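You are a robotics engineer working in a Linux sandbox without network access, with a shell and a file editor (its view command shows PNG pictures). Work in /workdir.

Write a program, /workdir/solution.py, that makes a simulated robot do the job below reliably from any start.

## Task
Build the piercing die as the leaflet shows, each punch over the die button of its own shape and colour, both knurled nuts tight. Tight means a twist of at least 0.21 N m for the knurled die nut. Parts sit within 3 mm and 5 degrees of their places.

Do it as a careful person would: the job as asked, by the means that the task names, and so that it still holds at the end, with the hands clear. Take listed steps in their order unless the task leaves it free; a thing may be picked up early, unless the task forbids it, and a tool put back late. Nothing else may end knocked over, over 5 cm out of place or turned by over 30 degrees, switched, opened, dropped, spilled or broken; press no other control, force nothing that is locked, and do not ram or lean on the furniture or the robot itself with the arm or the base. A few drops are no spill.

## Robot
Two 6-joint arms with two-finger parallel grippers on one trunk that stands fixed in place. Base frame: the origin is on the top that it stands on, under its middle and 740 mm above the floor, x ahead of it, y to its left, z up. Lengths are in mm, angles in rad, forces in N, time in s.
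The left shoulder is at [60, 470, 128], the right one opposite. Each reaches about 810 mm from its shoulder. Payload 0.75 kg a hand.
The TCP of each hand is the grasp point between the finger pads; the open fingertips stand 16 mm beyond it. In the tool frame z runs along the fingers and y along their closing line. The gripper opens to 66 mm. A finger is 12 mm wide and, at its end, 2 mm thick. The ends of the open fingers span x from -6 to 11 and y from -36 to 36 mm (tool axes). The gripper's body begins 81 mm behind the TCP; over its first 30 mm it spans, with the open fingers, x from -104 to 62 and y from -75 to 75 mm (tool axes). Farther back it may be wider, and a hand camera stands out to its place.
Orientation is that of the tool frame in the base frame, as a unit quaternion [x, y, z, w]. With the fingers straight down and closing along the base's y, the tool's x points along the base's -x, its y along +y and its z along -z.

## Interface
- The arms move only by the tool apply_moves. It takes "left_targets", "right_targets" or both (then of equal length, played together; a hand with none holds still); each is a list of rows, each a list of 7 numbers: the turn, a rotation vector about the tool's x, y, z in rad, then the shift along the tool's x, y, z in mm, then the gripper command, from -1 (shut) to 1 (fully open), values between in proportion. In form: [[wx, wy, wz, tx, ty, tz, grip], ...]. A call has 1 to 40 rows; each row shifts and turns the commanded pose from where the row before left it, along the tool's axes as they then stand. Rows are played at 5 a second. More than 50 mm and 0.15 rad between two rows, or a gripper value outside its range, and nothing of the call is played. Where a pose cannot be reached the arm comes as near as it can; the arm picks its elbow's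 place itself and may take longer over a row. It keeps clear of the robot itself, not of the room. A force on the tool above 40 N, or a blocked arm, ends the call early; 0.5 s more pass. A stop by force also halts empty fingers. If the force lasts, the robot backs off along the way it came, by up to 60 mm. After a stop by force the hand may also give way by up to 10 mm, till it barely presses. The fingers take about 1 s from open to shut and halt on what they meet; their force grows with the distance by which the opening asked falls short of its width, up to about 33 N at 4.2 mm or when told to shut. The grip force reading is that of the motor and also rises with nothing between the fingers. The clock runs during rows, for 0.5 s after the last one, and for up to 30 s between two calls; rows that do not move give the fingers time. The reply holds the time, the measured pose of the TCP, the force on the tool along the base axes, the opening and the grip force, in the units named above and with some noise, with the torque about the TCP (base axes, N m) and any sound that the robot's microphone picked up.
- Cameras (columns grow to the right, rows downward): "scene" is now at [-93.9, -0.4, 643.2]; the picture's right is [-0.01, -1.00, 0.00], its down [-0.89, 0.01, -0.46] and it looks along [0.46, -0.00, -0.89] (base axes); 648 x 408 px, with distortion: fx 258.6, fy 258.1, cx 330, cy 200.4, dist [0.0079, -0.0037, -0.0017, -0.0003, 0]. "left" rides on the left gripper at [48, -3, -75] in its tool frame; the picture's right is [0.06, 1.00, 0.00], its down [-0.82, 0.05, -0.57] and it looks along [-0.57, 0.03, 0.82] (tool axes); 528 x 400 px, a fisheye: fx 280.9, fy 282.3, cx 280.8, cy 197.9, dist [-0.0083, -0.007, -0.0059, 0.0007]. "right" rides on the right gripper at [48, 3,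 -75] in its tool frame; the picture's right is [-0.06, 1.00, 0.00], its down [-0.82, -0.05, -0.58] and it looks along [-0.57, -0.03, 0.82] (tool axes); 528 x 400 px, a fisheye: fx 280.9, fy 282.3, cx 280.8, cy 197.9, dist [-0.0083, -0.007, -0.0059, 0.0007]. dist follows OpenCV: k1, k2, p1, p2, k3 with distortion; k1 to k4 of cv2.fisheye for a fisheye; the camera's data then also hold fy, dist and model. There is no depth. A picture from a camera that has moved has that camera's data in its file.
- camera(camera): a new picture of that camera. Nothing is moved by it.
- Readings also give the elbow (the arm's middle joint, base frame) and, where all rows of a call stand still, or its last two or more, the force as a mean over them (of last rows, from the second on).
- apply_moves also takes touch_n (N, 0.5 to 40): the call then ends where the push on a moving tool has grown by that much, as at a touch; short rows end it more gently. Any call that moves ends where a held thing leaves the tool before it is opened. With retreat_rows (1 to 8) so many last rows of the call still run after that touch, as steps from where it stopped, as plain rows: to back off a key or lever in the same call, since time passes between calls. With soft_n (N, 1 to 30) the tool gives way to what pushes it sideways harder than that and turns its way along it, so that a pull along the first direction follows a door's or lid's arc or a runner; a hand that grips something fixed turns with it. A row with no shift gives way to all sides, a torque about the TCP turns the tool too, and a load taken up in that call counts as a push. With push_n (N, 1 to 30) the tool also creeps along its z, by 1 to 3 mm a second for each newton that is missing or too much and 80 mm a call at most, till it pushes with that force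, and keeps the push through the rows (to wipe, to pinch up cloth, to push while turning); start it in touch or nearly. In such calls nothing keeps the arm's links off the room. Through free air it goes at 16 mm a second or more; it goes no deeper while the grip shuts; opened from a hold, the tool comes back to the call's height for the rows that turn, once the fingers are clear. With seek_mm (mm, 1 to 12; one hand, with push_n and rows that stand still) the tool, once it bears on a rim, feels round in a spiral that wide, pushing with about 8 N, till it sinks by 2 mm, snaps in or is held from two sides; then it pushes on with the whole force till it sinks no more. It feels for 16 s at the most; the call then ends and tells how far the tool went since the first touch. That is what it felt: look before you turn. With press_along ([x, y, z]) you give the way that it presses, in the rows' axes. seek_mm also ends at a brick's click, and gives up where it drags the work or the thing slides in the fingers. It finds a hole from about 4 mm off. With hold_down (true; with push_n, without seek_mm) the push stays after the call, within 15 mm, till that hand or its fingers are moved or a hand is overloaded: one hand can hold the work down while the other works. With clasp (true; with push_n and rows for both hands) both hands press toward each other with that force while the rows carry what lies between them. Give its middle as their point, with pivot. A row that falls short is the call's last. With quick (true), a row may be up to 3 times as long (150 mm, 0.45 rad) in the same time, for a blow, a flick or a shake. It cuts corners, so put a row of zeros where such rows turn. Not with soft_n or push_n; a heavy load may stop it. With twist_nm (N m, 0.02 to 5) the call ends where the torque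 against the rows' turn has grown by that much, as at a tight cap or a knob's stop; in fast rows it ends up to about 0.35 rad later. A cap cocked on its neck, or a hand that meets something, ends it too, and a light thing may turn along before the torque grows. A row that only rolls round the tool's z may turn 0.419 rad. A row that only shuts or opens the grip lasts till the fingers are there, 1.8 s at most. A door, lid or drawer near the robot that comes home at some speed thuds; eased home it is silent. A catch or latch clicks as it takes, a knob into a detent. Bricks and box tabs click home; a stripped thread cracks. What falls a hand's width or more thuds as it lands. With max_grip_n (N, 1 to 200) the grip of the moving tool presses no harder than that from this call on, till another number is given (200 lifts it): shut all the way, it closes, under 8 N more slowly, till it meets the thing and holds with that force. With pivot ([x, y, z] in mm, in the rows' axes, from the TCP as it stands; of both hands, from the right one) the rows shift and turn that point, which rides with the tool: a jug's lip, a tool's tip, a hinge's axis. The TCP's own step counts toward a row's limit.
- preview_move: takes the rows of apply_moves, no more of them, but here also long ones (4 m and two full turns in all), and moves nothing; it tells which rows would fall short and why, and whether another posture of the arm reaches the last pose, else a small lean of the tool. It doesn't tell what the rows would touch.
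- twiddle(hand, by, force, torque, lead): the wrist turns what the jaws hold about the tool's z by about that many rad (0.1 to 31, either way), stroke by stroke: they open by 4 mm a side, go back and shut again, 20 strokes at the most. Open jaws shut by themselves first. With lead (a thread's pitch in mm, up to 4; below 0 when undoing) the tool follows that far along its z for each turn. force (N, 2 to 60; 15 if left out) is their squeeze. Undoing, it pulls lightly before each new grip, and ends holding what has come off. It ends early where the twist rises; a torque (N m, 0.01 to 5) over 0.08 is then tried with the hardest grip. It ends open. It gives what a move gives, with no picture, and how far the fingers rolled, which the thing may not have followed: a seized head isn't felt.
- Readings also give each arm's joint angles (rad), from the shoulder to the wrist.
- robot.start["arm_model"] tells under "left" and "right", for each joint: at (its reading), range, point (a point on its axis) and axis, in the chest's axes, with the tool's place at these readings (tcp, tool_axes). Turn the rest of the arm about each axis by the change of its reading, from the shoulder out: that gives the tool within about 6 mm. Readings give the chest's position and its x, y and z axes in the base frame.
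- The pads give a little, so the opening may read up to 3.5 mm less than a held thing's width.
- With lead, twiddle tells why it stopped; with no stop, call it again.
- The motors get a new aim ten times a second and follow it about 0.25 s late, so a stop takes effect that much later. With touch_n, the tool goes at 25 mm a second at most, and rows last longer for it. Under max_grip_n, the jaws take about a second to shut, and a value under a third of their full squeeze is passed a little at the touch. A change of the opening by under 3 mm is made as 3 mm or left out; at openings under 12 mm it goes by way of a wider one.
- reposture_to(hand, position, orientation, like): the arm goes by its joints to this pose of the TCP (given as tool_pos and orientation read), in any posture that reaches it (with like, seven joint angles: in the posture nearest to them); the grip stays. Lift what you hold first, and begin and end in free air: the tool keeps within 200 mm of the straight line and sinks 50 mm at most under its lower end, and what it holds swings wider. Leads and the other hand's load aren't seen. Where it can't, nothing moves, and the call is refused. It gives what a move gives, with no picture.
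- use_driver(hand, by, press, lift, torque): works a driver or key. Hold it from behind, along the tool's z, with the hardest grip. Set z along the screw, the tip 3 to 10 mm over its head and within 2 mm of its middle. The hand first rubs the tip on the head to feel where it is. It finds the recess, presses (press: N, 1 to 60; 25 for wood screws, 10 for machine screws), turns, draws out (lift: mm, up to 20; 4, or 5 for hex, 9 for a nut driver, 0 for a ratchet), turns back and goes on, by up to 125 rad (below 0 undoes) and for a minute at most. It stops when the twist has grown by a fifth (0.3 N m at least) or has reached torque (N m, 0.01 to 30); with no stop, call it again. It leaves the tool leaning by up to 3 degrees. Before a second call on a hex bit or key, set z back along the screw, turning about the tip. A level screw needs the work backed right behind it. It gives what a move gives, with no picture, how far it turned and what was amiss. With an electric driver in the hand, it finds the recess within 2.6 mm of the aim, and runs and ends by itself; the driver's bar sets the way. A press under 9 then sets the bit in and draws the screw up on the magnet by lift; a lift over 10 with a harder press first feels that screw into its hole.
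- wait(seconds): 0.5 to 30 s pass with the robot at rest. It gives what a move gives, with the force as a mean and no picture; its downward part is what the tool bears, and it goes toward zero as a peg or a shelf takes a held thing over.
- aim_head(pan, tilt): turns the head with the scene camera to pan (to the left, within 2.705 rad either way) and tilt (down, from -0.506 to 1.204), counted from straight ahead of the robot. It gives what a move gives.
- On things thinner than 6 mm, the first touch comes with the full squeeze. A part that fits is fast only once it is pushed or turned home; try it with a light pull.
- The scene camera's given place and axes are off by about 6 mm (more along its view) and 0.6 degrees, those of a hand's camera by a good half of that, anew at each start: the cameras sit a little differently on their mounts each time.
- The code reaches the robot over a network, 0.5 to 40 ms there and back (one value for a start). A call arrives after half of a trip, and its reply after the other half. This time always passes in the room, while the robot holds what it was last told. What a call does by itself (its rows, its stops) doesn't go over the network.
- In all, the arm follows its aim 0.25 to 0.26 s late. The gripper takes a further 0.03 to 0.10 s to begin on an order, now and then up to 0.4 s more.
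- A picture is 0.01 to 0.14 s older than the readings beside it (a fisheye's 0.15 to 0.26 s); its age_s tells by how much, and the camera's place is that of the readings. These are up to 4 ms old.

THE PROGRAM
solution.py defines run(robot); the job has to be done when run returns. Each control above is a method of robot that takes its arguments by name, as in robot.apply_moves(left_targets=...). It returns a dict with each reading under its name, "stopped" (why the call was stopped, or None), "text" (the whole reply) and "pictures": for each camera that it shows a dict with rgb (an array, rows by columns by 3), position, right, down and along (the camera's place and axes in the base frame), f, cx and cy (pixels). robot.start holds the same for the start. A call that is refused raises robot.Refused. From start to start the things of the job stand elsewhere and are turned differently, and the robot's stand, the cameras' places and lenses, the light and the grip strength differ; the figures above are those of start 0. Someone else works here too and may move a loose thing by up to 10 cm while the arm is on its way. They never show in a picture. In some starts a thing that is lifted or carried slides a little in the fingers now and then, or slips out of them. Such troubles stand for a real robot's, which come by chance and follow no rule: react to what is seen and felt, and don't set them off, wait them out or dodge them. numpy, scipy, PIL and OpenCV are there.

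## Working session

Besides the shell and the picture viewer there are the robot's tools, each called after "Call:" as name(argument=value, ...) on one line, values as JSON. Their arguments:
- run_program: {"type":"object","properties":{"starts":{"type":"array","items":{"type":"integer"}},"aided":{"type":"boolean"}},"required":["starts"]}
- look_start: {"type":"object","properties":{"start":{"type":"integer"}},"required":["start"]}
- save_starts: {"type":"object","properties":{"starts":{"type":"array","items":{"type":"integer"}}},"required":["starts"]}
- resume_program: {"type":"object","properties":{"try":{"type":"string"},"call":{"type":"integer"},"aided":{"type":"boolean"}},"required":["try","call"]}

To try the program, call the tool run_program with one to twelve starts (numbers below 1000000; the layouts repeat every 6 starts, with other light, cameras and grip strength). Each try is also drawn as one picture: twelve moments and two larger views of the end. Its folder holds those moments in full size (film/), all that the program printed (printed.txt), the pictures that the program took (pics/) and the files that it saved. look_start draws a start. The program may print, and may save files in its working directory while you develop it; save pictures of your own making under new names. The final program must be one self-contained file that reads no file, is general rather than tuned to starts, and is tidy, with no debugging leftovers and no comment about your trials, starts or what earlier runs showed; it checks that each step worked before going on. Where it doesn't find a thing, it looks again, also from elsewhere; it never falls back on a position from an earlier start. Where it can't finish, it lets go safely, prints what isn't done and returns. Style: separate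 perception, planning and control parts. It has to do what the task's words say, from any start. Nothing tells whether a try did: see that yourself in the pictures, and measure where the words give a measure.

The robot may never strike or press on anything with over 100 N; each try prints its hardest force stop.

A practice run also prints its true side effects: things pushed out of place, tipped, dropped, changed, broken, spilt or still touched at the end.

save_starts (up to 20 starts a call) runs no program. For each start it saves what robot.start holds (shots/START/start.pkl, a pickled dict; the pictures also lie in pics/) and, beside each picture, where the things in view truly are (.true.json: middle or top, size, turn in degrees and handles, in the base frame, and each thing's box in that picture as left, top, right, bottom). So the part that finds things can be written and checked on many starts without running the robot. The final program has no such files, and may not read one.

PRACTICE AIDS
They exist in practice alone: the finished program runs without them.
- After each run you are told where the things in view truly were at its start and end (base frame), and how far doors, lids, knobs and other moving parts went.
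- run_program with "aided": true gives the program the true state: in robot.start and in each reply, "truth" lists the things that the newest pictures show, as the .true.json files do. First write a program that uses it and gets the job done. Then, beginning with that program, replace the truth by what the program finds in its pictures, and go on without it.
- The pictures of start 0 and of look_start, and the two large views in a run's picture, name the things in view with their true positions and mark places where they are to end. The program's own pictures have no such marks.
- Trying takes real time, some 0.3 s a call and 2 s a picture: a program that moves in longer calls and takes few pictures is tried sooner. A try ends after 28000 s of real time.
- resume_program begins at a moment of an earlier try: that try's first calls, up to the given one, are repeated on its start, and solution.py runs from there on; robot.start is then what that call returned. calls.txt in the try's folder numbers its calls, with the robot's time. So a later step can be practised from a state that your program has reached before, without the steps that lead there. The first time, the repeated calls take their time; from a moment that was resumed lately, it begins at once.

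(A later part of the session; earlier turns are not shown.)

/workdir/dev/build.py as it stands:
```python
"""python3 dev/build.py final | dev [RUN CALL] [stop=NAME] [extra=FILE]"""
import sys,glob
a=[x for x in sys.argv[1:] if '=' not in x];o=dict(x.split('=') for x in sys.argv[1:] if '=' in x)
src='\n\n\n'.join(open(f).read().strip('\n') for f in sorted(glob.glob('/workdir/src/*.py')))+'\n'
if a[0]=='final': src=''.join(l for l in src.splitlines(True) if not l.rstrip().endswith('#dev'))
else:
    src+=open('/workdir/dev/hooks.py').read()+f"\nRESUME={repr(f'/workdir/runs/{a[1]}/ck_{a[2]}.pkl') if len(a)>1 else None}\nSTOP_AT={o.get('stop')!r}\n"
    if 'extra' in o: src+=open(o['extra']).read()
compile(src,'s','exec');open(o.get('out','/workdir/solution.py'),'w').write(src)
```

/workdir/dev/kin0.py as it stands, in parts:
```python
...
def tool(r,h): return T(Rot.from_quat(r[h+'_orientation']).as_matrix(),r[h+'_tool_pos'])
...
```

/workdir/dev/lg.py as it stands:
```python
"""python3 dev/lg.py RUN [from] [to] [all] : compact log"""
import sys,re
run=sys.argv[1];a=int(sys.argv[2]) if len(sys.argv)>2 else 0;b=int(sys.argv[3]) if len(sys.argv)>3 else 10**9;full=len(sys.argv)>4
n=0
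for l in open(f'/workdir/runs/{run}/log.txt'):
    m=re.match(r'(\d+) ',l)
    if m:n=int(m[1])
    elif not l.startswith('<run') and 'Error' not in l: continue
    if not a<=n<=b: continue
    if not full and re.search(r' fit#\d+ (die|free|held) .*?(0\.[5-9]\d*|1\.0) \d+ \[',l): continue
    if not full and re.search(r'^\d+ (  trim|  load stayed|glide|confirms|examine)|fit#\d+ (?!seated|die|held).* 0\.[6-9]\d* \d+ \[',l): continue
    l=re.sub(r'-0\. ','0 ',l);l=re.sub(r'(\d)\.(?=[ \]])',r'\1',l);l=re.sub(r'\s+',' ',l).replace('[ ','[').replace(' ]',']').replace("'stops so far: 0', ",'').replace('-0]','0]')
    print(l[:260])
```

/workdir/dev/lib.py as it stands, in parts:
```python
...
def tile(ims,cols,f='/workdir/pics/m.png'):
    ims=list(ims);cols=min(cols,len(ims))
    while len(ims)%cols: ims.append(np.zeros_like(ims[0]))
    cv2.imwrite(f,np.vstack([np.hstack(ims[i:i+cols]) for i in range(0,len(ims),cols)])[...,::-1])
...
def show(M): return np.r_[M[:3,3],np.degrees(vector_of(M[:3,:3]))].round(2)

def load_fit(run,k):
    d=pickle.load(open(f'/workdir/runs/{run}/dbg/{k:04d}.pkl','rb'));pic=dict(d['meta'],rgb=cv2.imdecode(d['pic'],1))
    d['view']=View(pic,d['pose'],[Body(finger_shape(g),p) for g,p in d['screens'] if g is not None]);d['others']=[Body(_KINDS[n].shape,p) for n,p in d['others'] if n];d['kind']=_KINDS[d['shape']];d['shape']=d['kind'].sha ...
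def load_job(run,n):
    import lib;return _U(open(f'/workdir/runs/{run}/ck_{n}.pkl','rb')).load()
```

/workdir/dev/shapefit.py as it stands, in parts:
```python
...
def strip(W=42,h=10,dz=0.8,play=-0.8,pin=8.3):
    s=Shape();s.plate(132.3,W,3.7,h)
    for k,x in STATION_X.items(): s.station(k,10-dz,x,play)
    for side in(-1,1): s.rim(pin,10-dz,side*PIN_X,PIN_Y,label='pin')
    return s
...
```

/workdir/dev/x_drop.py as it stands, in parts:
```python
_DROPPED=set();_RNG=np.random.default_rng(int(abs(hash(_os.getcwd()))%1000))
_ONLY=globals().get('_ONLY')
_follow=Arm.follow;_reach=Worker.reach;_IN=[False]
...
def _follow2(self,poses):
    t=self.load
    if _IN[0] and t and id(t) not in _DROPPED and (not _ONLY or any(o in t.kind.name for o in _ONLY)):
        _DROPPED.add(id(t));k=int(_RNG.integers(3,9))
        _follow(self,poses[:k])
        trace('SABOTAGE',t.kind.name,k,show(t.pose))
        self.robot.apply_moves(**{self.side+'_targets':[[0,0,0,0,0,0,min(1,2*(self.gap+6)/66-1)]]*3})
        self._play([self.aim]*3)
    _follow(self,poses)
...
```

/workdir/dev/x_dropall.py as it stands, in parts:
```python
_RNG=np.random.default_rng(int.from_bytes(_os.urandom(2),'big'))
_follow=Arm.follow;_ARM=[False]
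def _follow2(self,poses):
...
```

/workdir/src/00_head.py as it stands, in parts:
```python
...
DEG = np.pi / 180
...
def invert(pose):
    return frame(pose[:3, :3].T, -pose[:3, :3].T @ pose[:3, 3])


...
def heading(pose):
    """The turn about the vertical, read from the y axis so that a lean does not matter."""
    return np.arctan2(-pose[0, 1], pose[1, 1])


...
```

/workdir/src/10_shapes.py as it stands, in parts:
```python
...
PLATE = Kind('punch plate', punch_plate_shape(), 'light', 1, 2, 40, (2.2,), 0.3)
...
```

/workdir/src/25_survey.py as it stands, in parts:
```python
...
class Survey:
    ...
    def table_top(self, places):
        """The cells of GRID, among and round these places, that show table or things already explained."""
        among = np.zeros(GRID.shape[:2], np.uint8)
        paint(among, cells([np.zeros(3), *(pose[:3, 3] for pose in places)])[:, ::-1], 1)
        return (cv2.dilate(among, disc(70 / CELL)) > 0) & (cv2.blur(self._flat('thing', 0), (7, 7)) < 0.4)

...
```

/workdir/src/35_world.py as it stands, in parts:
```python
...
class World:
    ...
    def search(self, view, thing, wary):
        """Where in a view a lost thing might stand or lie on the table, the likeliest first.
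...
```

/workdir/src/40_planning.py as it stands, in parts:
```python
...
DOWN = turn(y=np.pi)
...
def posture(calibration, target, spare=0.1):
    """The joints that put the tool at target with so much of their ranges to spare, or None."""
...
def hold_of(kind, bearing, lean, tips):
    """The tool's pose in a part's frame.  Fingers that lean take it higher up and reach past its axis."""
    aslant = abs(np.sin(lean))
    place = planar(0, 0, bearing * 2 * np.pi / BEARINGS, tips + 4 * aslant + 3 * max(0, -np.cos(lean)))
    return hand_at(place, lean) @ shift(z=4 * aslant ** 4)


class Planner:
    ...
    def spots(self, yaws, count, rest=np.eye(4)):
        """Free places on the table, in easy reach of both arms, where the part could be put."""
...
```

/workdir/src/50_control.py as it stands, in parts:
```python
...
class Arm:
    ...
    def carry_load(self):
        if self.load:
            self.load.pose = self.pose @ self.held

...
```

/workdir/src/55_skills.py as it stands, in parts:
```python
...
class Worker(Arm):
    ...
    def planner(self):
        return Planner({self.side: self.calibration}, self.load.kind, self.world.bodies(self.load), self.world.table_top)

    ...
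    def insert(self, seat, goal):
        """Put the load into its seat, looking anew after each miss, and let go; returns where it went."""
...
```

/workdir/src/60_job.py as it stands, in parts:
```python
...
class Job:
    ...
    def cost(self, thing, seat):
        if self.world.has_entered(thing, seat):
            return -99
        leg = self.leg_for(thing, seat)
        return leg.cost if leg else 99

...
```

View /workdir/pics/m.png

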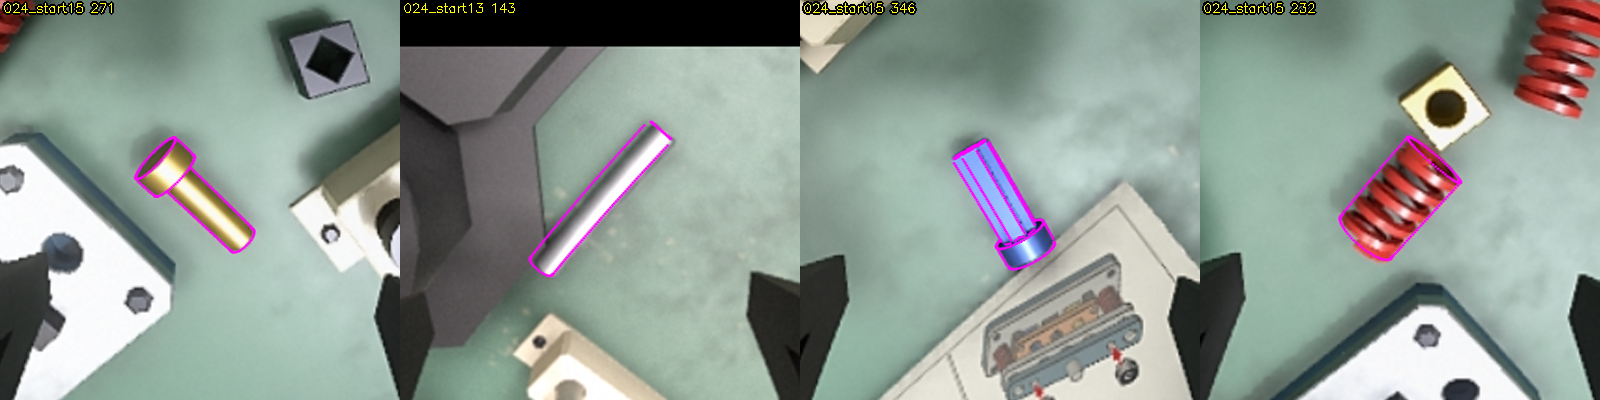

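```bash
cd /workdir && python3 - <<'E'
s=open('dev/x_drop.py').read()
s=s.replace("_RNG=np.random.default_rng(int(abs(hash(_os.getcwd()))%1000))","_RNG=np.random.default_rng(int.from_bytes(_os.urandom(2),'big'))\n_P_DROP={'pillar':.1,'button':.2,'stripper':.1,'spring':.5,'plate':.2,'punch':.45,'shoe':.2,'nut':.5}")
s=s.replace("""        _DROPPED.add(id(t));k=int(_RNG.integers(3,9))
""","""        _DROPPED.add(id(t));k=int(_RNG.integers(2,7))
        if _RNG.random()>_P_DROP[t.kind.name.split()[-1]]: return _follow(self,poses)
""")
open('dev/x_drop.py','w').write(s)
E
python3 dev/build.py dev stop=tight extra=dev/x_drop.py
```

```text
(no output)
```

Call:
run_program(starts=[19,21,22,23], aided=true)

```text
start 19: the program ran to its end; ended at 3632 s after 2060 calls; force stops 0; side effects: none; picture: runs/026_start19/film.png
truly, at the start (base frame, mm): die pillar middle [70.0, -305.0, 56.0], turned 90.0 degrees; die pillar middle [70.0, -267.0, 56.0], turned 90.0 degrees; round die button middle [179.0, -224.0, 10.0], turned 52.0 degrees; diamond die button middle [145.0, -102.0, 10.0], turned 89.0 degrees; cross die button middle [160.0, -306.0, 10.0], turned 62.0 degrees; bronze stripper middle [275.0, -155.0, 5.0], turned 86.0 degrees; pillar spring middle [163.0, -159.0, 23.0], turned 69.0 degrees; pillar spring middle [249.0, 83.0, 23.0], turned 55.0 degrees; punch plate middle [167.0, 314.0, 23.0], turned 89.0 degrees; round piercing punch middle [70.0, -185.0, 30.0], turned 90.0 degrees; diamond piercing punch middle [70.0, -143.0, 30.0], turned 90.0 degrees; cross piercing punch middle [70.0, -227.0, 30.0], turned 90.0 degrees; top shoe middle [70.0, 223.0, 17.0], turned 67.0 degrees; knurled die nut middle [262.0, 244.0, 10.0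], turned -105.0 degrees; knurled die nut middle [332.0, 199.0, 10.0], turned -89.0 degrees
truly, at the end (base frame, mm): die pillar middle [140.0, -35.0, 55.0], turned 121.0 degrees; die pillar middle [140.0, 135.0, 55.0], turned -59.0 degrees; round die button middle [140.0, 16.0, 22.0], turned 0.0 degrees; diamond die button middle [140.0, 50.0, 23.0], turned 90.0 degrees; cross die button middle [140.0, 84.0, 22.0], turned -179.0 degrees; bronze stripper middle [140.0, 50.0, 40.0], turned 90.0 degrees; pillar spring middle [139.0, -36.0, 45.0], turned 84.0 degrees; pillar spring middle [140.0, 135.0, 45.0], turned 39.0 degrees; punch plate middle [227.0, 49.0, 13.0], turned 92.0 degrees; round piercing punch middle [70.0, -185.0, 30.0], turned 90.0 degrees; diamond piercing punch middle [70.0, -143.0, 30.0], turned 90.0 degrees; cross piercing punch middle [70.0, -227.0, 30.0], turned 90.0 degrees; top shoe middle [70.0, 223.0, 17.0], turned 67.0 degrees; knurled die nut middle [262.0, 244.0, 10.0], turned -105.0 degrees; knurled die nut middle [332.0, 199.0, 10.0], turned -89.0 degrees
Setback: the round button has slipped out of the fingers.
Setback: the cross button has slipped out of the fingers.
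Setback: the punch plate has slid too far in the fingers.
Setback: the punch plate is nowhere to be seen.
Setback: the punch plate is nowhere to be seen.
Setback: the punch plate is nowhere to be seen.
Setback: the punch plate is nowhere to be seen.
Setback: the punch plate is nowhere to be seen.
Giving up: the punch plate is nowhere to be seen.
Not done: fitting the punch plate, fitting the round punch, fitting the diamond punch, fitting the cross punch, fitting the top shoe, fitting the nut, fitting the nut, tightening the nuts.
END 2060 3423s

start 21: the program ran to its end; ended at 1722 s after 1496 calls; force stops 0; side effects: none; picture: runs/026_start21/film.png
truly, at the start (base frame, mm): die pillar middle [230.0, 355.0, 56.0], turned -90.0 degrees; die pillar middle [230.0, 317.0, 56.0], turned -90.0 degrees; round die button middle [58.0, 159.0, 10.0], turned -92.0 degrees; diamond die button middle [170.0, 209.0, 10.0], turned -110.0 degrees; cross die button middle [183.0, 268.0, 10.0], turned -85.0 degrees; bronze stripper middle [-21.0, 260.0, 5.0], turned -89.0 degrees; pillar spring middle [104.0, 166.0, 23.0], turned -75.0 degrees; pillar spring middle [71.0, 78.0, 23.0], turned -91.0 degrees; punch plate middle [147.0, -282.0, 23.0], turned -89.0 degrees; round piercing punch middle [230.0, 235.0, 30.0], turned -90.0 degrees; diamond piercing punch middle [230.0, 193.0, 30.0], turned -90.0 degrees; cross piercing punch middle [230.0, 277.0, 30.0], turned -90.0 degrees; top shoe middle [277.0, -211.0, 17.0], turned -76.0 degrees; knurled die nut middle [45.0, -101.0, 10.0], turned 76.0 degrees; knurled die nut middle [62.0, -266.0, 10.0], turned 110.0 degrees; screw carton middle [545.0, 460.0, 30.0], turned -85.0 degrees
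truly, at the end (base frame, mm): die pillar middle [160.0, 85.0, 55.0], turned 113.0 degrees; die pillar middle [160.0, -85.0, 55.0], turned -115.0 degrees; bronze stripper middle [160.0, 0.0, 40.0], turned -90.0 degrees; pillar spring middle [160.0, 84.0, 45.0], turned -75.0 degrees; pillar spring middle [160.0, -86.0, 45.0], turned -75.0 degrees; punch plate middle [160.0, 0.0, 90.0], turned -90.0 degrees; round piercing punch middle [160.0, 34.0, 64.0], turned 13.0 degrees; diamond piercing punch middle [160.0, 0.0, 64.0], turned -90.0 degrees; cross piercing punch middle [160.0, -34.0, 64.0], turned -89.0 degrees; top shoe middle [160.0, -1.0, 106.0], turned -90.0 degrees; knurled die nut middle [160.0, 58.0, 118.0], turned -46.0 degrees; knurled die nut middle [160.0, -58.0, 118.0], turned -4.0 degrees; leaflet middle [474.0, 19.0, 133.0], turned -86.0 degrees; screw carton middle [545.0, 460.0, 30.0], turned -85.0 degrees
Setback: the round button has slipped out of the fingers.
Setback: the diamond button has slipped out of the fingers.
Setback: the cross button is not where it was.
Setback: the spring has slipped out of the fingers.
Setback: the round punch has slipped out of the fingers.
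Setback: the diamond punch has slipped out of the fingers.
END 1496 2371s

start 22: the program ran to its end; ended at 1855 s after 1522 calls; force stops 4, the hardest at 40 N; side effects: none; picture: runs/026_start22/film.png
truly, at the start (base frame, mm): die pillar middle [230.0, 405.0, 56.0], turned -90.0 degrees; die pillar middle [230.0, 367.0, 56.0], turned -90.0 degrees; round die button middle [176.0, 248.0, 10.0], turned -72.0 degrees; diamond die button middle [164.0, 198.0, 10.0], turned -67.0 degrees; cross die button middle [145.0, 313.0, 10.0], turned -93.0 degrees; bronze stripper middle [29.0, 299.0, 5.0], turned -118.0 degrees; pillar spring middle [51.0, 151.0, 23.0], turned -59.0 degrees; pillar spring middle [-8.0, 120.0, 23.0], turned -60.0 degrees; punch plate middle [113.0, -222.0, 23.0], turned -80.0 degrees; round piercing punch middle [230.0, 285.0, 30.0], turned -90.0 degrees; diamond piercing punch middle [230.0, 243.0, 30.0], turned -90.0 degrees; cross piercing punch middle [230.0, 327.0, 30.0], turned -90.0 degrees; top shoe middle [229.0, -262.0, 17.0], turned -80.0 degrees; knurled die nut middle [-7.0, -90.0, 10.0], turned 103.0 degrees; knurled die nut middle [-26.0, -172.0, 10.0], turned 68.0 degrees; screw carton middle [545.0, 510.0, 30.0], turned -85.0 degrees
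truly, at the end (base frame, mm): die pillar middle [160.0, 136.0, 55.0], turned -105.0 degrees; die pillar middle [159.0, -34.0, 55.0], turned 104.0 degrees; bronze stripper middle [160.0, 50.0, 40.0], turned -90.0 degrees; pillar spring middle [159.0, -34.0, 45.0], turned -90.0 degrees; pillar spring middle [160.0, 136.0, 45.0], turned 47.0 degrees; punch plate middle [160.0, 51.0, 90.0], turned -90.0 degrees; round piercing punch middle [160.0, 85.0, 64.0], turned -108.0 degrees; diamond piercing punch middle [160.0, 51.0, 64.0], turned -90.0 degrees; cross piercing punch middle [159.0, 17.0, 64.0], turned -90.0 degrees; top shoe middle [233.0, 6.0, 17.0], turned 89.0 degrees; knurled die nut middle [-7.0, -90.0, 10.0], turned 103.0 degrees; knurled die nut middle [-26.0, -172.0, 10.0], turned 68.0 degrees; leaflet middle [461.0, 158.0, 133.0], turned -100.0 degrees; screw carton middle [545.0, 510.0, 30.0], turned -85.0 degrees
Setback: the stripper has slipped out of the fingers.
Setback: the spring has slipped out of the fingers.
Setback: the spring has slipped out of the fingers.
Setback: the punch plate has slipped out of the fingers.
Setback: the top shoe has slipped out of the fingers.
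Setback: the right arm was stopped: stopped in row 2 (right hand): the force on the tool passed its limit at 40 N (the readings are from after the stop); the commanded pose is now the measured one.
Setback: the top shoe cannot be taken to its place from where it seems to be.
Setback: the top shoe cannot be taken to its place from where it seems to be.
Setback: the top shoe cannot be taken to its place from where it seems to be.
Setback: the top shoe cannot be taken to its place from where it seems to be.
Giving up: the top shoe cannot be taken to its place from where it seems to be.
Not done: fitting the top shoe, fitting the nut, fitting the nut, tightening the nuts.
END 1522 2308s

start 23: the program ran to its end; ended at 1705 s after 1302 calls; force stops 1, the hardest at 40 N; side effects: none; picture: runs/026_start23/film.png
truly, at the start (base frame, mm): die pillar middle [230.0, 305.0, 56.0], turned -90.0 degrees; die pillar middle [230.0, 267.0, 56.0], turned -90.0 degrees; round die button middle [130.0, 223.0, 10.0], turned -88.0 degrees; diamond die button middle [165.0, 109.0, 10.0], turned -118.0 degrees; cross die button middle [172.0, 165.0, 10.0], turned -122.0 degrees; bronze stripper middle [34.0, 195.0, 5.0], turned -76.0 degrees; pillar spring middle [77.0, 63.0, 23.0], turned -88.0 degrees; pillar spring middle [44.0, -78.0, 23.0], turned -71.0 degrees; punch plate middle [147.0, -305.0, 23.0], turned -75.0 degrees; round piercing punch middle [230.0, 185.0, 30.0], turned -90.0 degrees; diamond piercing punch middle [230.0, 143.0, 30.0], turned -90.0 degrees; cross piercing punch middle [230.0, 227.0, 30.0], turned -90.0 degrees; top shoe middle [270.0, -261.0, 17.0], turned -104.0 degrees; knurled die nut middle [24.0, -179.0, 10.0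], turned 85.0 degrees; knurled die nut middle [29.0, -316.0, 10.0], turned 109.0 degrees; leaflet middle [472.0, -13.0, 133.0], turned -85.0 degrees
truly, at the end (base frame, mm): die pillar middle [160.0, -135.0, 55.0], turned -123.0 degrees; die pillar middle [160.0, 35.0, 55.0], turned -90.0 degrees; bronze stripper middle [160.0, -50.0, 40.0], turned -90.0 degrees; pillar spring middle [160.0, 35.0, 45.0], turned 121.0 degrees; pillar spring middle [160.0, -135.0, 45.0], turned -69.0 degrees; punch plate middle [160.0, -50.0, 90.0], turned -90.0 degrees; round piercing punch middle [160.0, -16.0, 64.0], turned -121.0 degrees; diamond piercing punch middle [160.0, -50.0, 64.0], turned -88.0 degrees; cross piercing punch middle [237.0, 167.0, 42.0], turned 90.0 degrees; top shoe middle [270.0, -261.0, 17.0], turned -104.0 degrees; knurled die nut middle [24.0, -179.0, 10.0], turned 85.0 degrees; knurled die nut middle [29.0, -316.0, 10.0], turned 109.0 degrees; screw carton middle [545.0, 410.0, 30.0], turned -85.0 degrees; leaflet middle [472.0, -13.0, 133.0], turned -85.0 degrees
Setback: the cross punch has slipped out of the fingers.
Setback: the cross punch is not where it was.
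Setback: the cross punch is not where it was.
Setback: the cross punch is not where it was.
Setback: the cross punch is not where it was.
Setback: the cross punch is not where it was.
Giving up: the cross punch is not where it was.
Not done: fitting the cross punch, fitting the top shoe, fitting the nut, fitting the nut, tightening the nuts.
END 1302 1993s
```

```bash
cd /workdir; n=$(grep -m1 "SETBACK the punch plate has slid" runs/026_start19/log.txt | cut -d' ' -f1); python3 dev/lg.py 026_start19 $((n-110)) $((n+45)) all | grep -v "trim\| die " | cut -c1-190 | head -70; python3 - <<'E'
import cv2,numpy as np
ims=[cv2.imread(f'/workdir/runs/026_start{s}/film.png')[600:1000,:640] for s in (19,22,23,21)]
cv2.imwrite('/workdir/pics/m.png',np.vstack([np.hstack(ims[:2]),np.hstack(ims[2:])]))
E
```

```text
757 glide -4.0 [-0.06 -0.08 1.76] [0.3 0.1 -0.1] lead [4 -17 18 16 -7 -2] F [2 -6 15] 
758 glide -4.0 [-0.06 -0.16 1.58] [0.2 0.1 -0.1] lead [4 -9 17 16 -1 -2] F [2 -6 16] 
759 glide 0.0 [0.03 -0.3 1.24] [0.2 0 -0.1] lead [4 -7 16 16 -1 -2] F [-1 1 13] 
760 glide 4.0 [-0.05 -0.22 1.22] [0.2 0 -0.1] lead [-1 -12 22 15 1 0] F [1 -11 15] 
761 glide 8 [-0.23 -0.38 0.42] [0 0 0.3] lead [-1 -6 22 14 7 -7] F [1 -12 18] 
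761 down [-0.04 -0.75 -1.58] [0 0 0.3] lead [-1 -6 22 14 7 -7] F [1 -12 18] 
763 load SLID [0.63, 0.77, 0.78] [0 -0.1 1.7 0 0 0] 
763 fit#118 held spring 0.77 158 [-0.1 0 1.7 0 0 0] 
763 HOME? [-0.1 -0.5 0.2 0 0 0.3] 
768 fit#121 seated spring 0.76 165 [-0.2 -0.4 0.1 0.1 0 0] 
768 fit#122 free spring 0.76 164 [-0.2 -0.3 0.6 0.3 0 0] 
768 TRUTH pillar spring [140.0, 135.0, 45.0] [22.0, 67.0] 39.0 0 
768 CHECKPOINT fitting the spring robot 899s real 978s 
771 leg spring right final 0.4 [162.1 -166.8 43 0 0 75] 
775 fit#123 spring 0.77 199 [-0.1 -0.5 0.1 0 0 0] 
777 fit#124 spring 0.69 205 [-0.1 -0.4 0.4 0 0 0] 
781 fit#125 spring 0.67 206 [-0.2 0.2 -0.4 0.1 0 0] 
785 grasp [0.14 0.29 0.26] [0.1 0.2 0] lead [-4 -38 4 0 -11 -9] F [1 8 -7] 
787 gap 27.0 
788 load stayed [0.67, 0.68, 0.68] [-0.1 -0.3 0 0 0 0] 
788 fit#126 held spring 0.67 207 [0.3 -0.1 0 0 0 0] 
792 load stayed [0.66, 0.64, 0.64] [0 -0.1 0 0 0 0] 
792 fit#127 held spring 0.66 207 [0.1 0 0 0 0 0] 
792 fit#129 guide pillar 0.89 91 [-0.1 0.3 0 -0.3 -0.1 0] 
797 load stayed [0.66, 0.63, 0.65] [0 -0.1 0 0 0 0] 
797 fit#130 held spring 0.66 207 [0.1 0 0 0 0 0] 
797 fit#132 guide pillar 0.89 75 [0 0.2 0 -0.2 0 0] 
820 lined [-0.06 0.49 2.64] [0.2 0.4 0.4] lead [0 -16 7 0 -6 -2] F [0 3 3] 
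824 sunk [-0.5 -1.27 -5.98] [-1 0.6 0.4] lead [0 -5 2 0 -5 -2] F [-1 -6 1] 
825 glide -4.0 [-0.29 -1.15 72.86] [-0.2 0.3 -0.3] lead [-1 -49 12 2 -13 -8] F [4 21 1] 
826 glide -4.0 [-0.61 -0.08 68.66] [0.2 0.4 0.1] lead [-2 -49 19 0 -20 -5] F [3 19 2] 
827 glide -4.0 [1.1 -1.93 61.98] [-0.7 0.1 0] lead [-1 -7 15 2 -19 -3] F [0 2 6] 
828 glide -4.0 [-0.34 -0.54 55.38] [-0.1 0.1 0.1] lead [3 -7 14 1 -18 -1] F [0 2 6] 
829 glide -4.0 [-0.42 -0.13 47.06] [-0.6 0.1 0.1] lead [2 -9 9 2 -12 -2] F [1 -4 4] 
830 glide -4.0 [-0.35 -1.05 40.11] [-0.5 0.1 0.1] lead [2 -11 15 -2 -19 0] F [0 2 6] 
831 glide -4.0 [-0.43 0.07 33.07] [0.2 0 0.1] lead [2 -12 12 -2 -13 0] F [0 2 6] 
832 glide -4.0 [-0.55 -0.65 25] [-0.4 0.1 0.1] lead [2 -10 8 -3 -12 2] F [-1 -6 3] 
833 glide -4.0 [0.32 -0.41 18.62] [0.1 -0.2 0] lead [1 -11 13 0 -14 0] F [1 3 6] 
834 glide -4.0 [-0.56 -0.85 11.31] [-0.4 0 0] lead [1 -9 8 1 -10 0] F [1 2 6] 
835 glide -4.0 [-0.27 0.21 6.21] [-0.3 0 0] lead [1 -4 4 -3 -8 0] F [0 -1 5] 
836 glide -4.0 [-0.06 -0.45 0.79] [0.1 -0.1 0] lead [2 -4 15 -2 -14 -6] F [1 11 15] 
836 down [-0.31 -1.08 -1.21] [0.1 -0.1 0.2] lead [2 -4 15 -2 -14 -6] F [1 11 15] 
838 load stayed [0.73, 0.74, 0.76] [0 0.1 0 0 0 0] 
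838 fit#133 held spring 0.73 171 [-0.1 0 0 0 0 0] 
838 HOME? [-0.7 -1 -1.4 0.1 -0.1 0.2] 
843 fit#136 seated spring 0.82 167 [-0.6 -0.9 0 0 0 0] 
843 fit#137 free spring 0.82 166 [-0.6 -0.9 -0.2 0.2 -0.2 0] 
843 CHECKPOINT fitting the punch plate robot 979s real 1068s 
846 leg punch plate left final 0.4 [165 298.2 18.2 0 0 -90.6] 
850 fit#138 punch plate 0.84 259 [0.1 1.8 0.4 0 0 0.1] 
852 fit#139 punch plate 0.84 246 [0.1 -0.2 0.2 0 0 -0.1] 
856 fit#140 punch plate 0.82 246 [0 0.1 0.1 0 0 0.1] 
860 grasp [0.29 0.13 -0.53] [0.1 -0.2 0.1] lead [9 -17 12 18 9 -2] F [2 0 8] 
862 gap 39.8 
863 load stayed [0.8, 0.82, 0.81] [0.3 -0.1 0 0 0 0] 
863 fit#141 held punch plate 0.8 244 [-0.1 -0.3 0 0 0 0] 
867 load WIDE [0.22, 0.26, 0.35, 0.7] [0.1 -0.1 -0.9 0 -33.5 0.2] 
867 fit#142 held punch plate 0.7 242 [0 9.7 -3.6 -33.4 0.4 0.2] 
867 SETBACK the punch plate has slid too far in the fingers 
869 glide -4.0 [-0.62 1.14 83.25] [-0.4 -0.1 0] lead [-3 -67 3 14 2 0] F [6 -24 -3] 
870 glide -4.0 [0.41 0.61 80.5] [-0.2 -0.1 0] lead [-1 -20 3 14 -1 2] F [0 0 -1] 
871 glide -4.0 [-0.09 0 74.01] [-0.1 0.2 0] lead [-1 -29 17 17 -12 2] F [0 -2 1] 
872 glide -4.0 [-0.46 0.41 67.55] [-0.2 0.2 0] lead [-1 -29 11 16 -7 2] F [1 -2 0] 
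873 glide -4.0 [-0.51 0.74 61.91] [-0.4 0.1 0.1] lead [-1 -29 13 11 -10 2] F [2 -4 1] 
874 glide -4.0 [0.6 1 53.66] [0.1 -0.1 0] lead [-1 -20 3 15 1 2] F [0 -2 1] 
875 glide -4.0 [0.16 0.67 44] [-0.1 0.2 0.2] lead [1 -27 10 15 -1 2] F [1 -2 0] 
876 glide -4.0 [0.13 0.87 35.93] [0.7 0.5 -0.3] lead [1 -25 8 15 -4 -2] F [0 -3 0] 
877 glide -4.0 [0.59 1.01 28.97] [0.4 0.3 -0.3] lead [1 -28 12 16 -8 5] F [1 -3 1] 
878 glide -4.0 [0.28 1.37 22.48] [0.1 -0.4 -0.6] lead [6 -28 10 21 -8 8] F [3 -4 0] 
879 glide -4.0 [0.41 0.19 17.06] [0.1 -0.5 -0.3] lead [5 -19 6 24 -2 9] F [3 -2 2] 
```

View /workdir/pics/m.png

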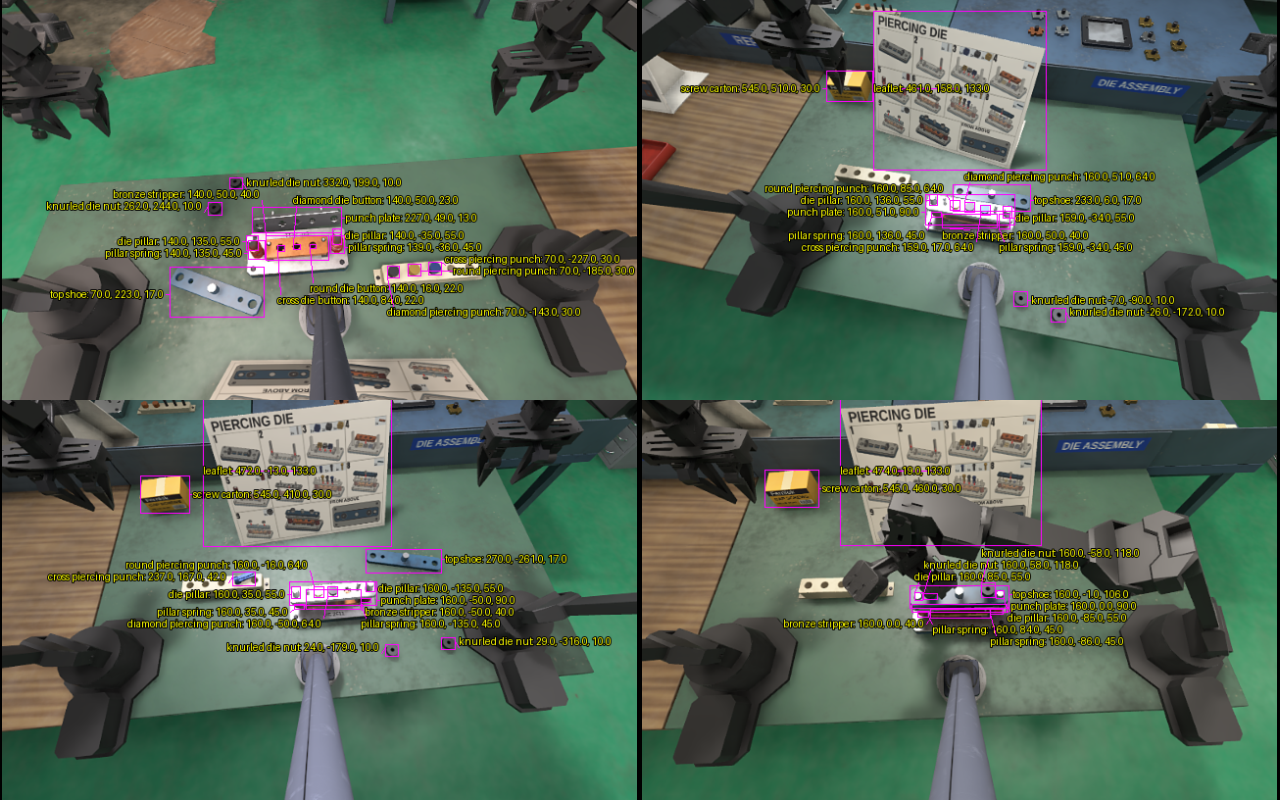

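```bash
cd /workdir && python3 dev/lg.py 026_start19 879 900 all | grep -v "trim\| die " | cut -c1-150 | tail -12; cat > /tmp/a.py <<'E'
import sys,os,re;sys.path.insert(0,'/workdir/dev')
from lib import *
job=load_job('026_start19',843);W=job.world;a=job.arms['left'];d=load_fit('026_start19',142);tool=d['view'].screens[0].pose
t=next(t for t in W.things if t.kind is PLATE);a.load=t;a.held=invert(tool)@d['fit'];a.joints=posture(a.calibration,tool);a.gap=39.8;a.carry_load()
print(show(tool@DOWN),show(t.pose))
P=a.planner();sp=P.spots(np.arange(12)*np.pi/6,60);print(len(sp),[(s[:2,3].round().tolist(),round(heading(s)/DEG)) for s in sp][:20])
print([round(P.cost('left',s,invert(a.held)),1) for s in sp])
h=hold_of(PLATE,0,0,2.2);print([round(P.cost('left',s,h),1) for s in sp])
im=np.dstack([W.table_top*120,cv2.resize(P.chart.heights,W.table_top.shape[::-1])*2,W.table_top*0]).astype(np.uint8)[::-1,::-1];tile([cv2.resize(im,None,fx=2,fy=2)],1)
E
python3 /tmp/a.py; for f in runs/01[6-9]*/log.txt runs/02[0156]*/log.txt; do python3 - $f <<'E'
import sys,re
f=sys.argv[1];g=None;sab=False;calls=open(f.replace('log.txt','calls.txt')).read().splitlines()
T={int(l.split()[0]):float(l.split()[1]) for l in calls if l.split()[0].isdigit()}
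for l in open(f):
    m=re.match(r'(\d+) (.*)',l)
    if not m: continue
    n,s=int(m[1]),m[2]
    if s.startswith('leg'): name=s[4:16]
    if s.startswith('gap'): g=n;sab=False
    if 'SABOT' in s: sab=True
    if sab or g is None or n not in T or g not in T: continue
    if 'SETBACK' in s and 'slipped' in s: print(f[5:16],name,'DROP',round(T[n]-T[g]),'s;',end=' ')
    m=re.search(r'load (SLID|SWUNG|WIDE).*\[([^\[]*)\]$',s.strip())
    if m:
        v=[float(x) for x in m[2].split()]
        if len(v)==6 and (abs(v[2])>3 or abs(v[4])>5): print(f[5:16],name,round(v[2]),round(v[4]),'@',round(T[n]-T[g]),'s;',end=' ')
E
done
```

```text
879 glide -4.0 [0.41 0.19 17.06] [0.1 -0.5 -0.3] lead [5 -19 6 24 -2 9] F [3 -2 2] 
880 glide -4.0 [1.65 0.73 10.23] [-0.4 -0.1 0.5] lead [0 -22 13 22 -6 5] F [2 -4 3] 
881 glide -4.0 [0.7 -0.05 4.15] [0 -0.2 0] lead [8 -20 12 25 -2 -2] F [4 -3 2] 
882 glide -4.0 [0.88 -0.02 -0.83] [0 -0.3 -0.1] lead [7 -26 18 28 -9 -2] F [5 -3 2] 
886 CHECKPOINT fitting the punch plate robot 1032s real 1136s 
891 search punch plate [210 37 23] t0 m0.41 q0.68; [210 38 23] t0 m0.40 q0.67; [213 -14 23] t0 m0.12 q0.41; [212 -14 23] t0 m0.11 q0.40; 
891 fit#143 search punch plate 0.68 0 [31.3 -10.2 -48.8 33.4 0.3 1.9] 
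896 search punch plate [212 43 23] t0 m0.24 q0.33; [210 37 23] t0 m0.21 q0.29; [213 -16 23] t0 m0.10 q0.31; [213 -17 23] t0 m0.09 q0.30; 
896 fit#145 search punch plate 0.33 0 [32.6 -5 -48.8 33.4 0.4 2.4] 
[178.95  34.62 148.33  -0.03   0.01 -90.67] [178.75  34.49 130.91 -26.01  26.47  86.75]
60 [([165.0, 270.0], 90), ([165.0, 270.0], -90), ([255.0, 300.0], 150), ([255.0, 300.0], -30), ([165.0, 270.0], 60), ([165.0, 270.0], -120), ([180.0, 270.0], 120), ([180.0, 270.0], -60), ([210.0, 210.0], 120), ([210.0, 210.0], -60), ([210.0, 180.0], 150), ([210.0, 180.0], -30), ([300.0, 270.0], 150), ([300.0, 270.0], -30), ([240.0, 150.0], 120), ([240.0, 150.0], -60), ([255.0, 150.0], 150), ([255.0, 150.0], -30), ([240.0, 75.0], 90), ([240.0, 75.0], -90)]
[inf, inf, inf, inf, inf, inf, inf, inf, inf, inf, inf, inf, inf, inf, inf, inf, inf, inf, inf, inf, inf, inf, inf, inf, inf, inf, inf, inf, inf, inf, inf, inf, inf, inf, inf, inf, inf, inf, inf, inf, inf, inf, inf, inf, inf, inf, inf, inf, inf, inf, inf, inf, inf, inf, inf, inf, inf, inf, inf, inf]
[np.float64(1.0), np.float64(0.0), inf, np.float64(0.0), np.float64(0.1), np.float64(0.0), inf, np.float64(0.0), inf, np.float64(1.4), inf, inf, inf, np.float64(1.4), inf, np.float64(0.0), np.float64(0.2), np.float64(0.0), np.float64(0.2), np.float64(0.0), inf, np.float64(0.0), np.float64(0.2), np.float64(0.0), np.float64(0.1), np.float64(0.1), np.float64(0.1), np.float64(0.2), np.float64(0.0), np.float64(0.0), np.float64(0.2), np.float64(0.1), np.float64(0.2), np.float64(0.0), inf, np.float64(0.0), np.float64(0.5), np.float64(0.5), np.float64(0.6), np.float64(0.7), np.float64(0.9), np.float64(0.9), np.float64(1.0), np.float64(1.0), np.float64(1.5), np.float64(1.7), inf, np.float64(1.9), np.float64(0.1), np.float64(0.1), np.float64(2.9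), np.float64(3.2), np.float64(3.9), np.float64(4.3), inf, inf, inf, inf, inf, inf]
018_start0/ pillar right -4 4 @ 89 s; 018_start0/ diamond butt -2 6 @ 50 s; 018_start0/ diamond butt 2 -5 @ 137 s; 018_start0/ diamond butt -1 -5 @ 167 s; 018_start1/ spring right 3 -1 @ 54 s; 018_start1/ punch plate  -1 -14 @ 8 s; 018_start1/ diamond punc DROP 12 s; 018_start3/ pillar left  4 -5 @ 50 s; 018_start3/ stripper lef -4 0 @ 9 s; 018_start3/ spring left  -4 1 @ 8 s; 018_start3/ cross punch  0 -5 @ 88 s; 018_start4/ stripper lef -1 -34 @ 9 s; 018_start4/ stripper lef 4 -1 @ 267 s; 018_start5/ spring right DROP 56 s; 018_start5/ punch plate  -1 -9 @ 8 s; 018_start5/ top shoe rig 3 0 @ 6 s; 019_start7/ punch plate  -1 -33 @ 8 s; 019_start7/ cross punch  0 -7 @ 64 s; 019_start7/ cross punch  1 9 @ 153 s; 019_start7/ cross punch  0 -6 @ 51 s; 019_start9/ punch plate  0 -13 @ 9 s; 019_start9/ nut right fi DROP 16 s; 020_start6/ round button -4 0 @ 9 s; 020_start6/ cross punch  0 -5 @ 311 s; 020_start8/ nut right fi DROP 21 s; 021_start10 stripper lef -2 -33 @ 9 s; 021_start11 punch plate  -2 -16 @ 9 s; 025_start17 punch plate  -1 -12 @ 9 s; 025_start18 stripper rig DROP 5 s; 025_start19 pillar right -10 -10 @ 49 s; 025_start19 round button 2 10 @ 9 s; 025_start19 round button 2 9 @ 9 s; 025_start19 round button -1 9 @ 9 s; 025_start19 round button 1 8 @ 9 s; 025_start19 round button 0 12 @ 9 s; 025_start19 round button 1 9 @ 9 s; 025_start20 round punch  DROP 4 s; 025_start20 round punch  -2 6 @ 0 s; 025_start20 round punch  1 -8 @ 11 s; 026_start19 round button DROP 5 s; 026_start19 cross button 0 11 @ 8 s; 026_start19 cross button -4 -3 @ 90 s; 026_start19 punch plate  -1 -34 @ 8 s; 026_start21 punch plate  -1 -15 @ 9 s; 026_start21 diamond punc 0 6 @ 92 s; 026_start22 punch plate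  1 8 @ 71 s; 026_start22 punch plate  DROP 86 s; 026_start22 punch plate  1 -6 @ 0 s; 
```

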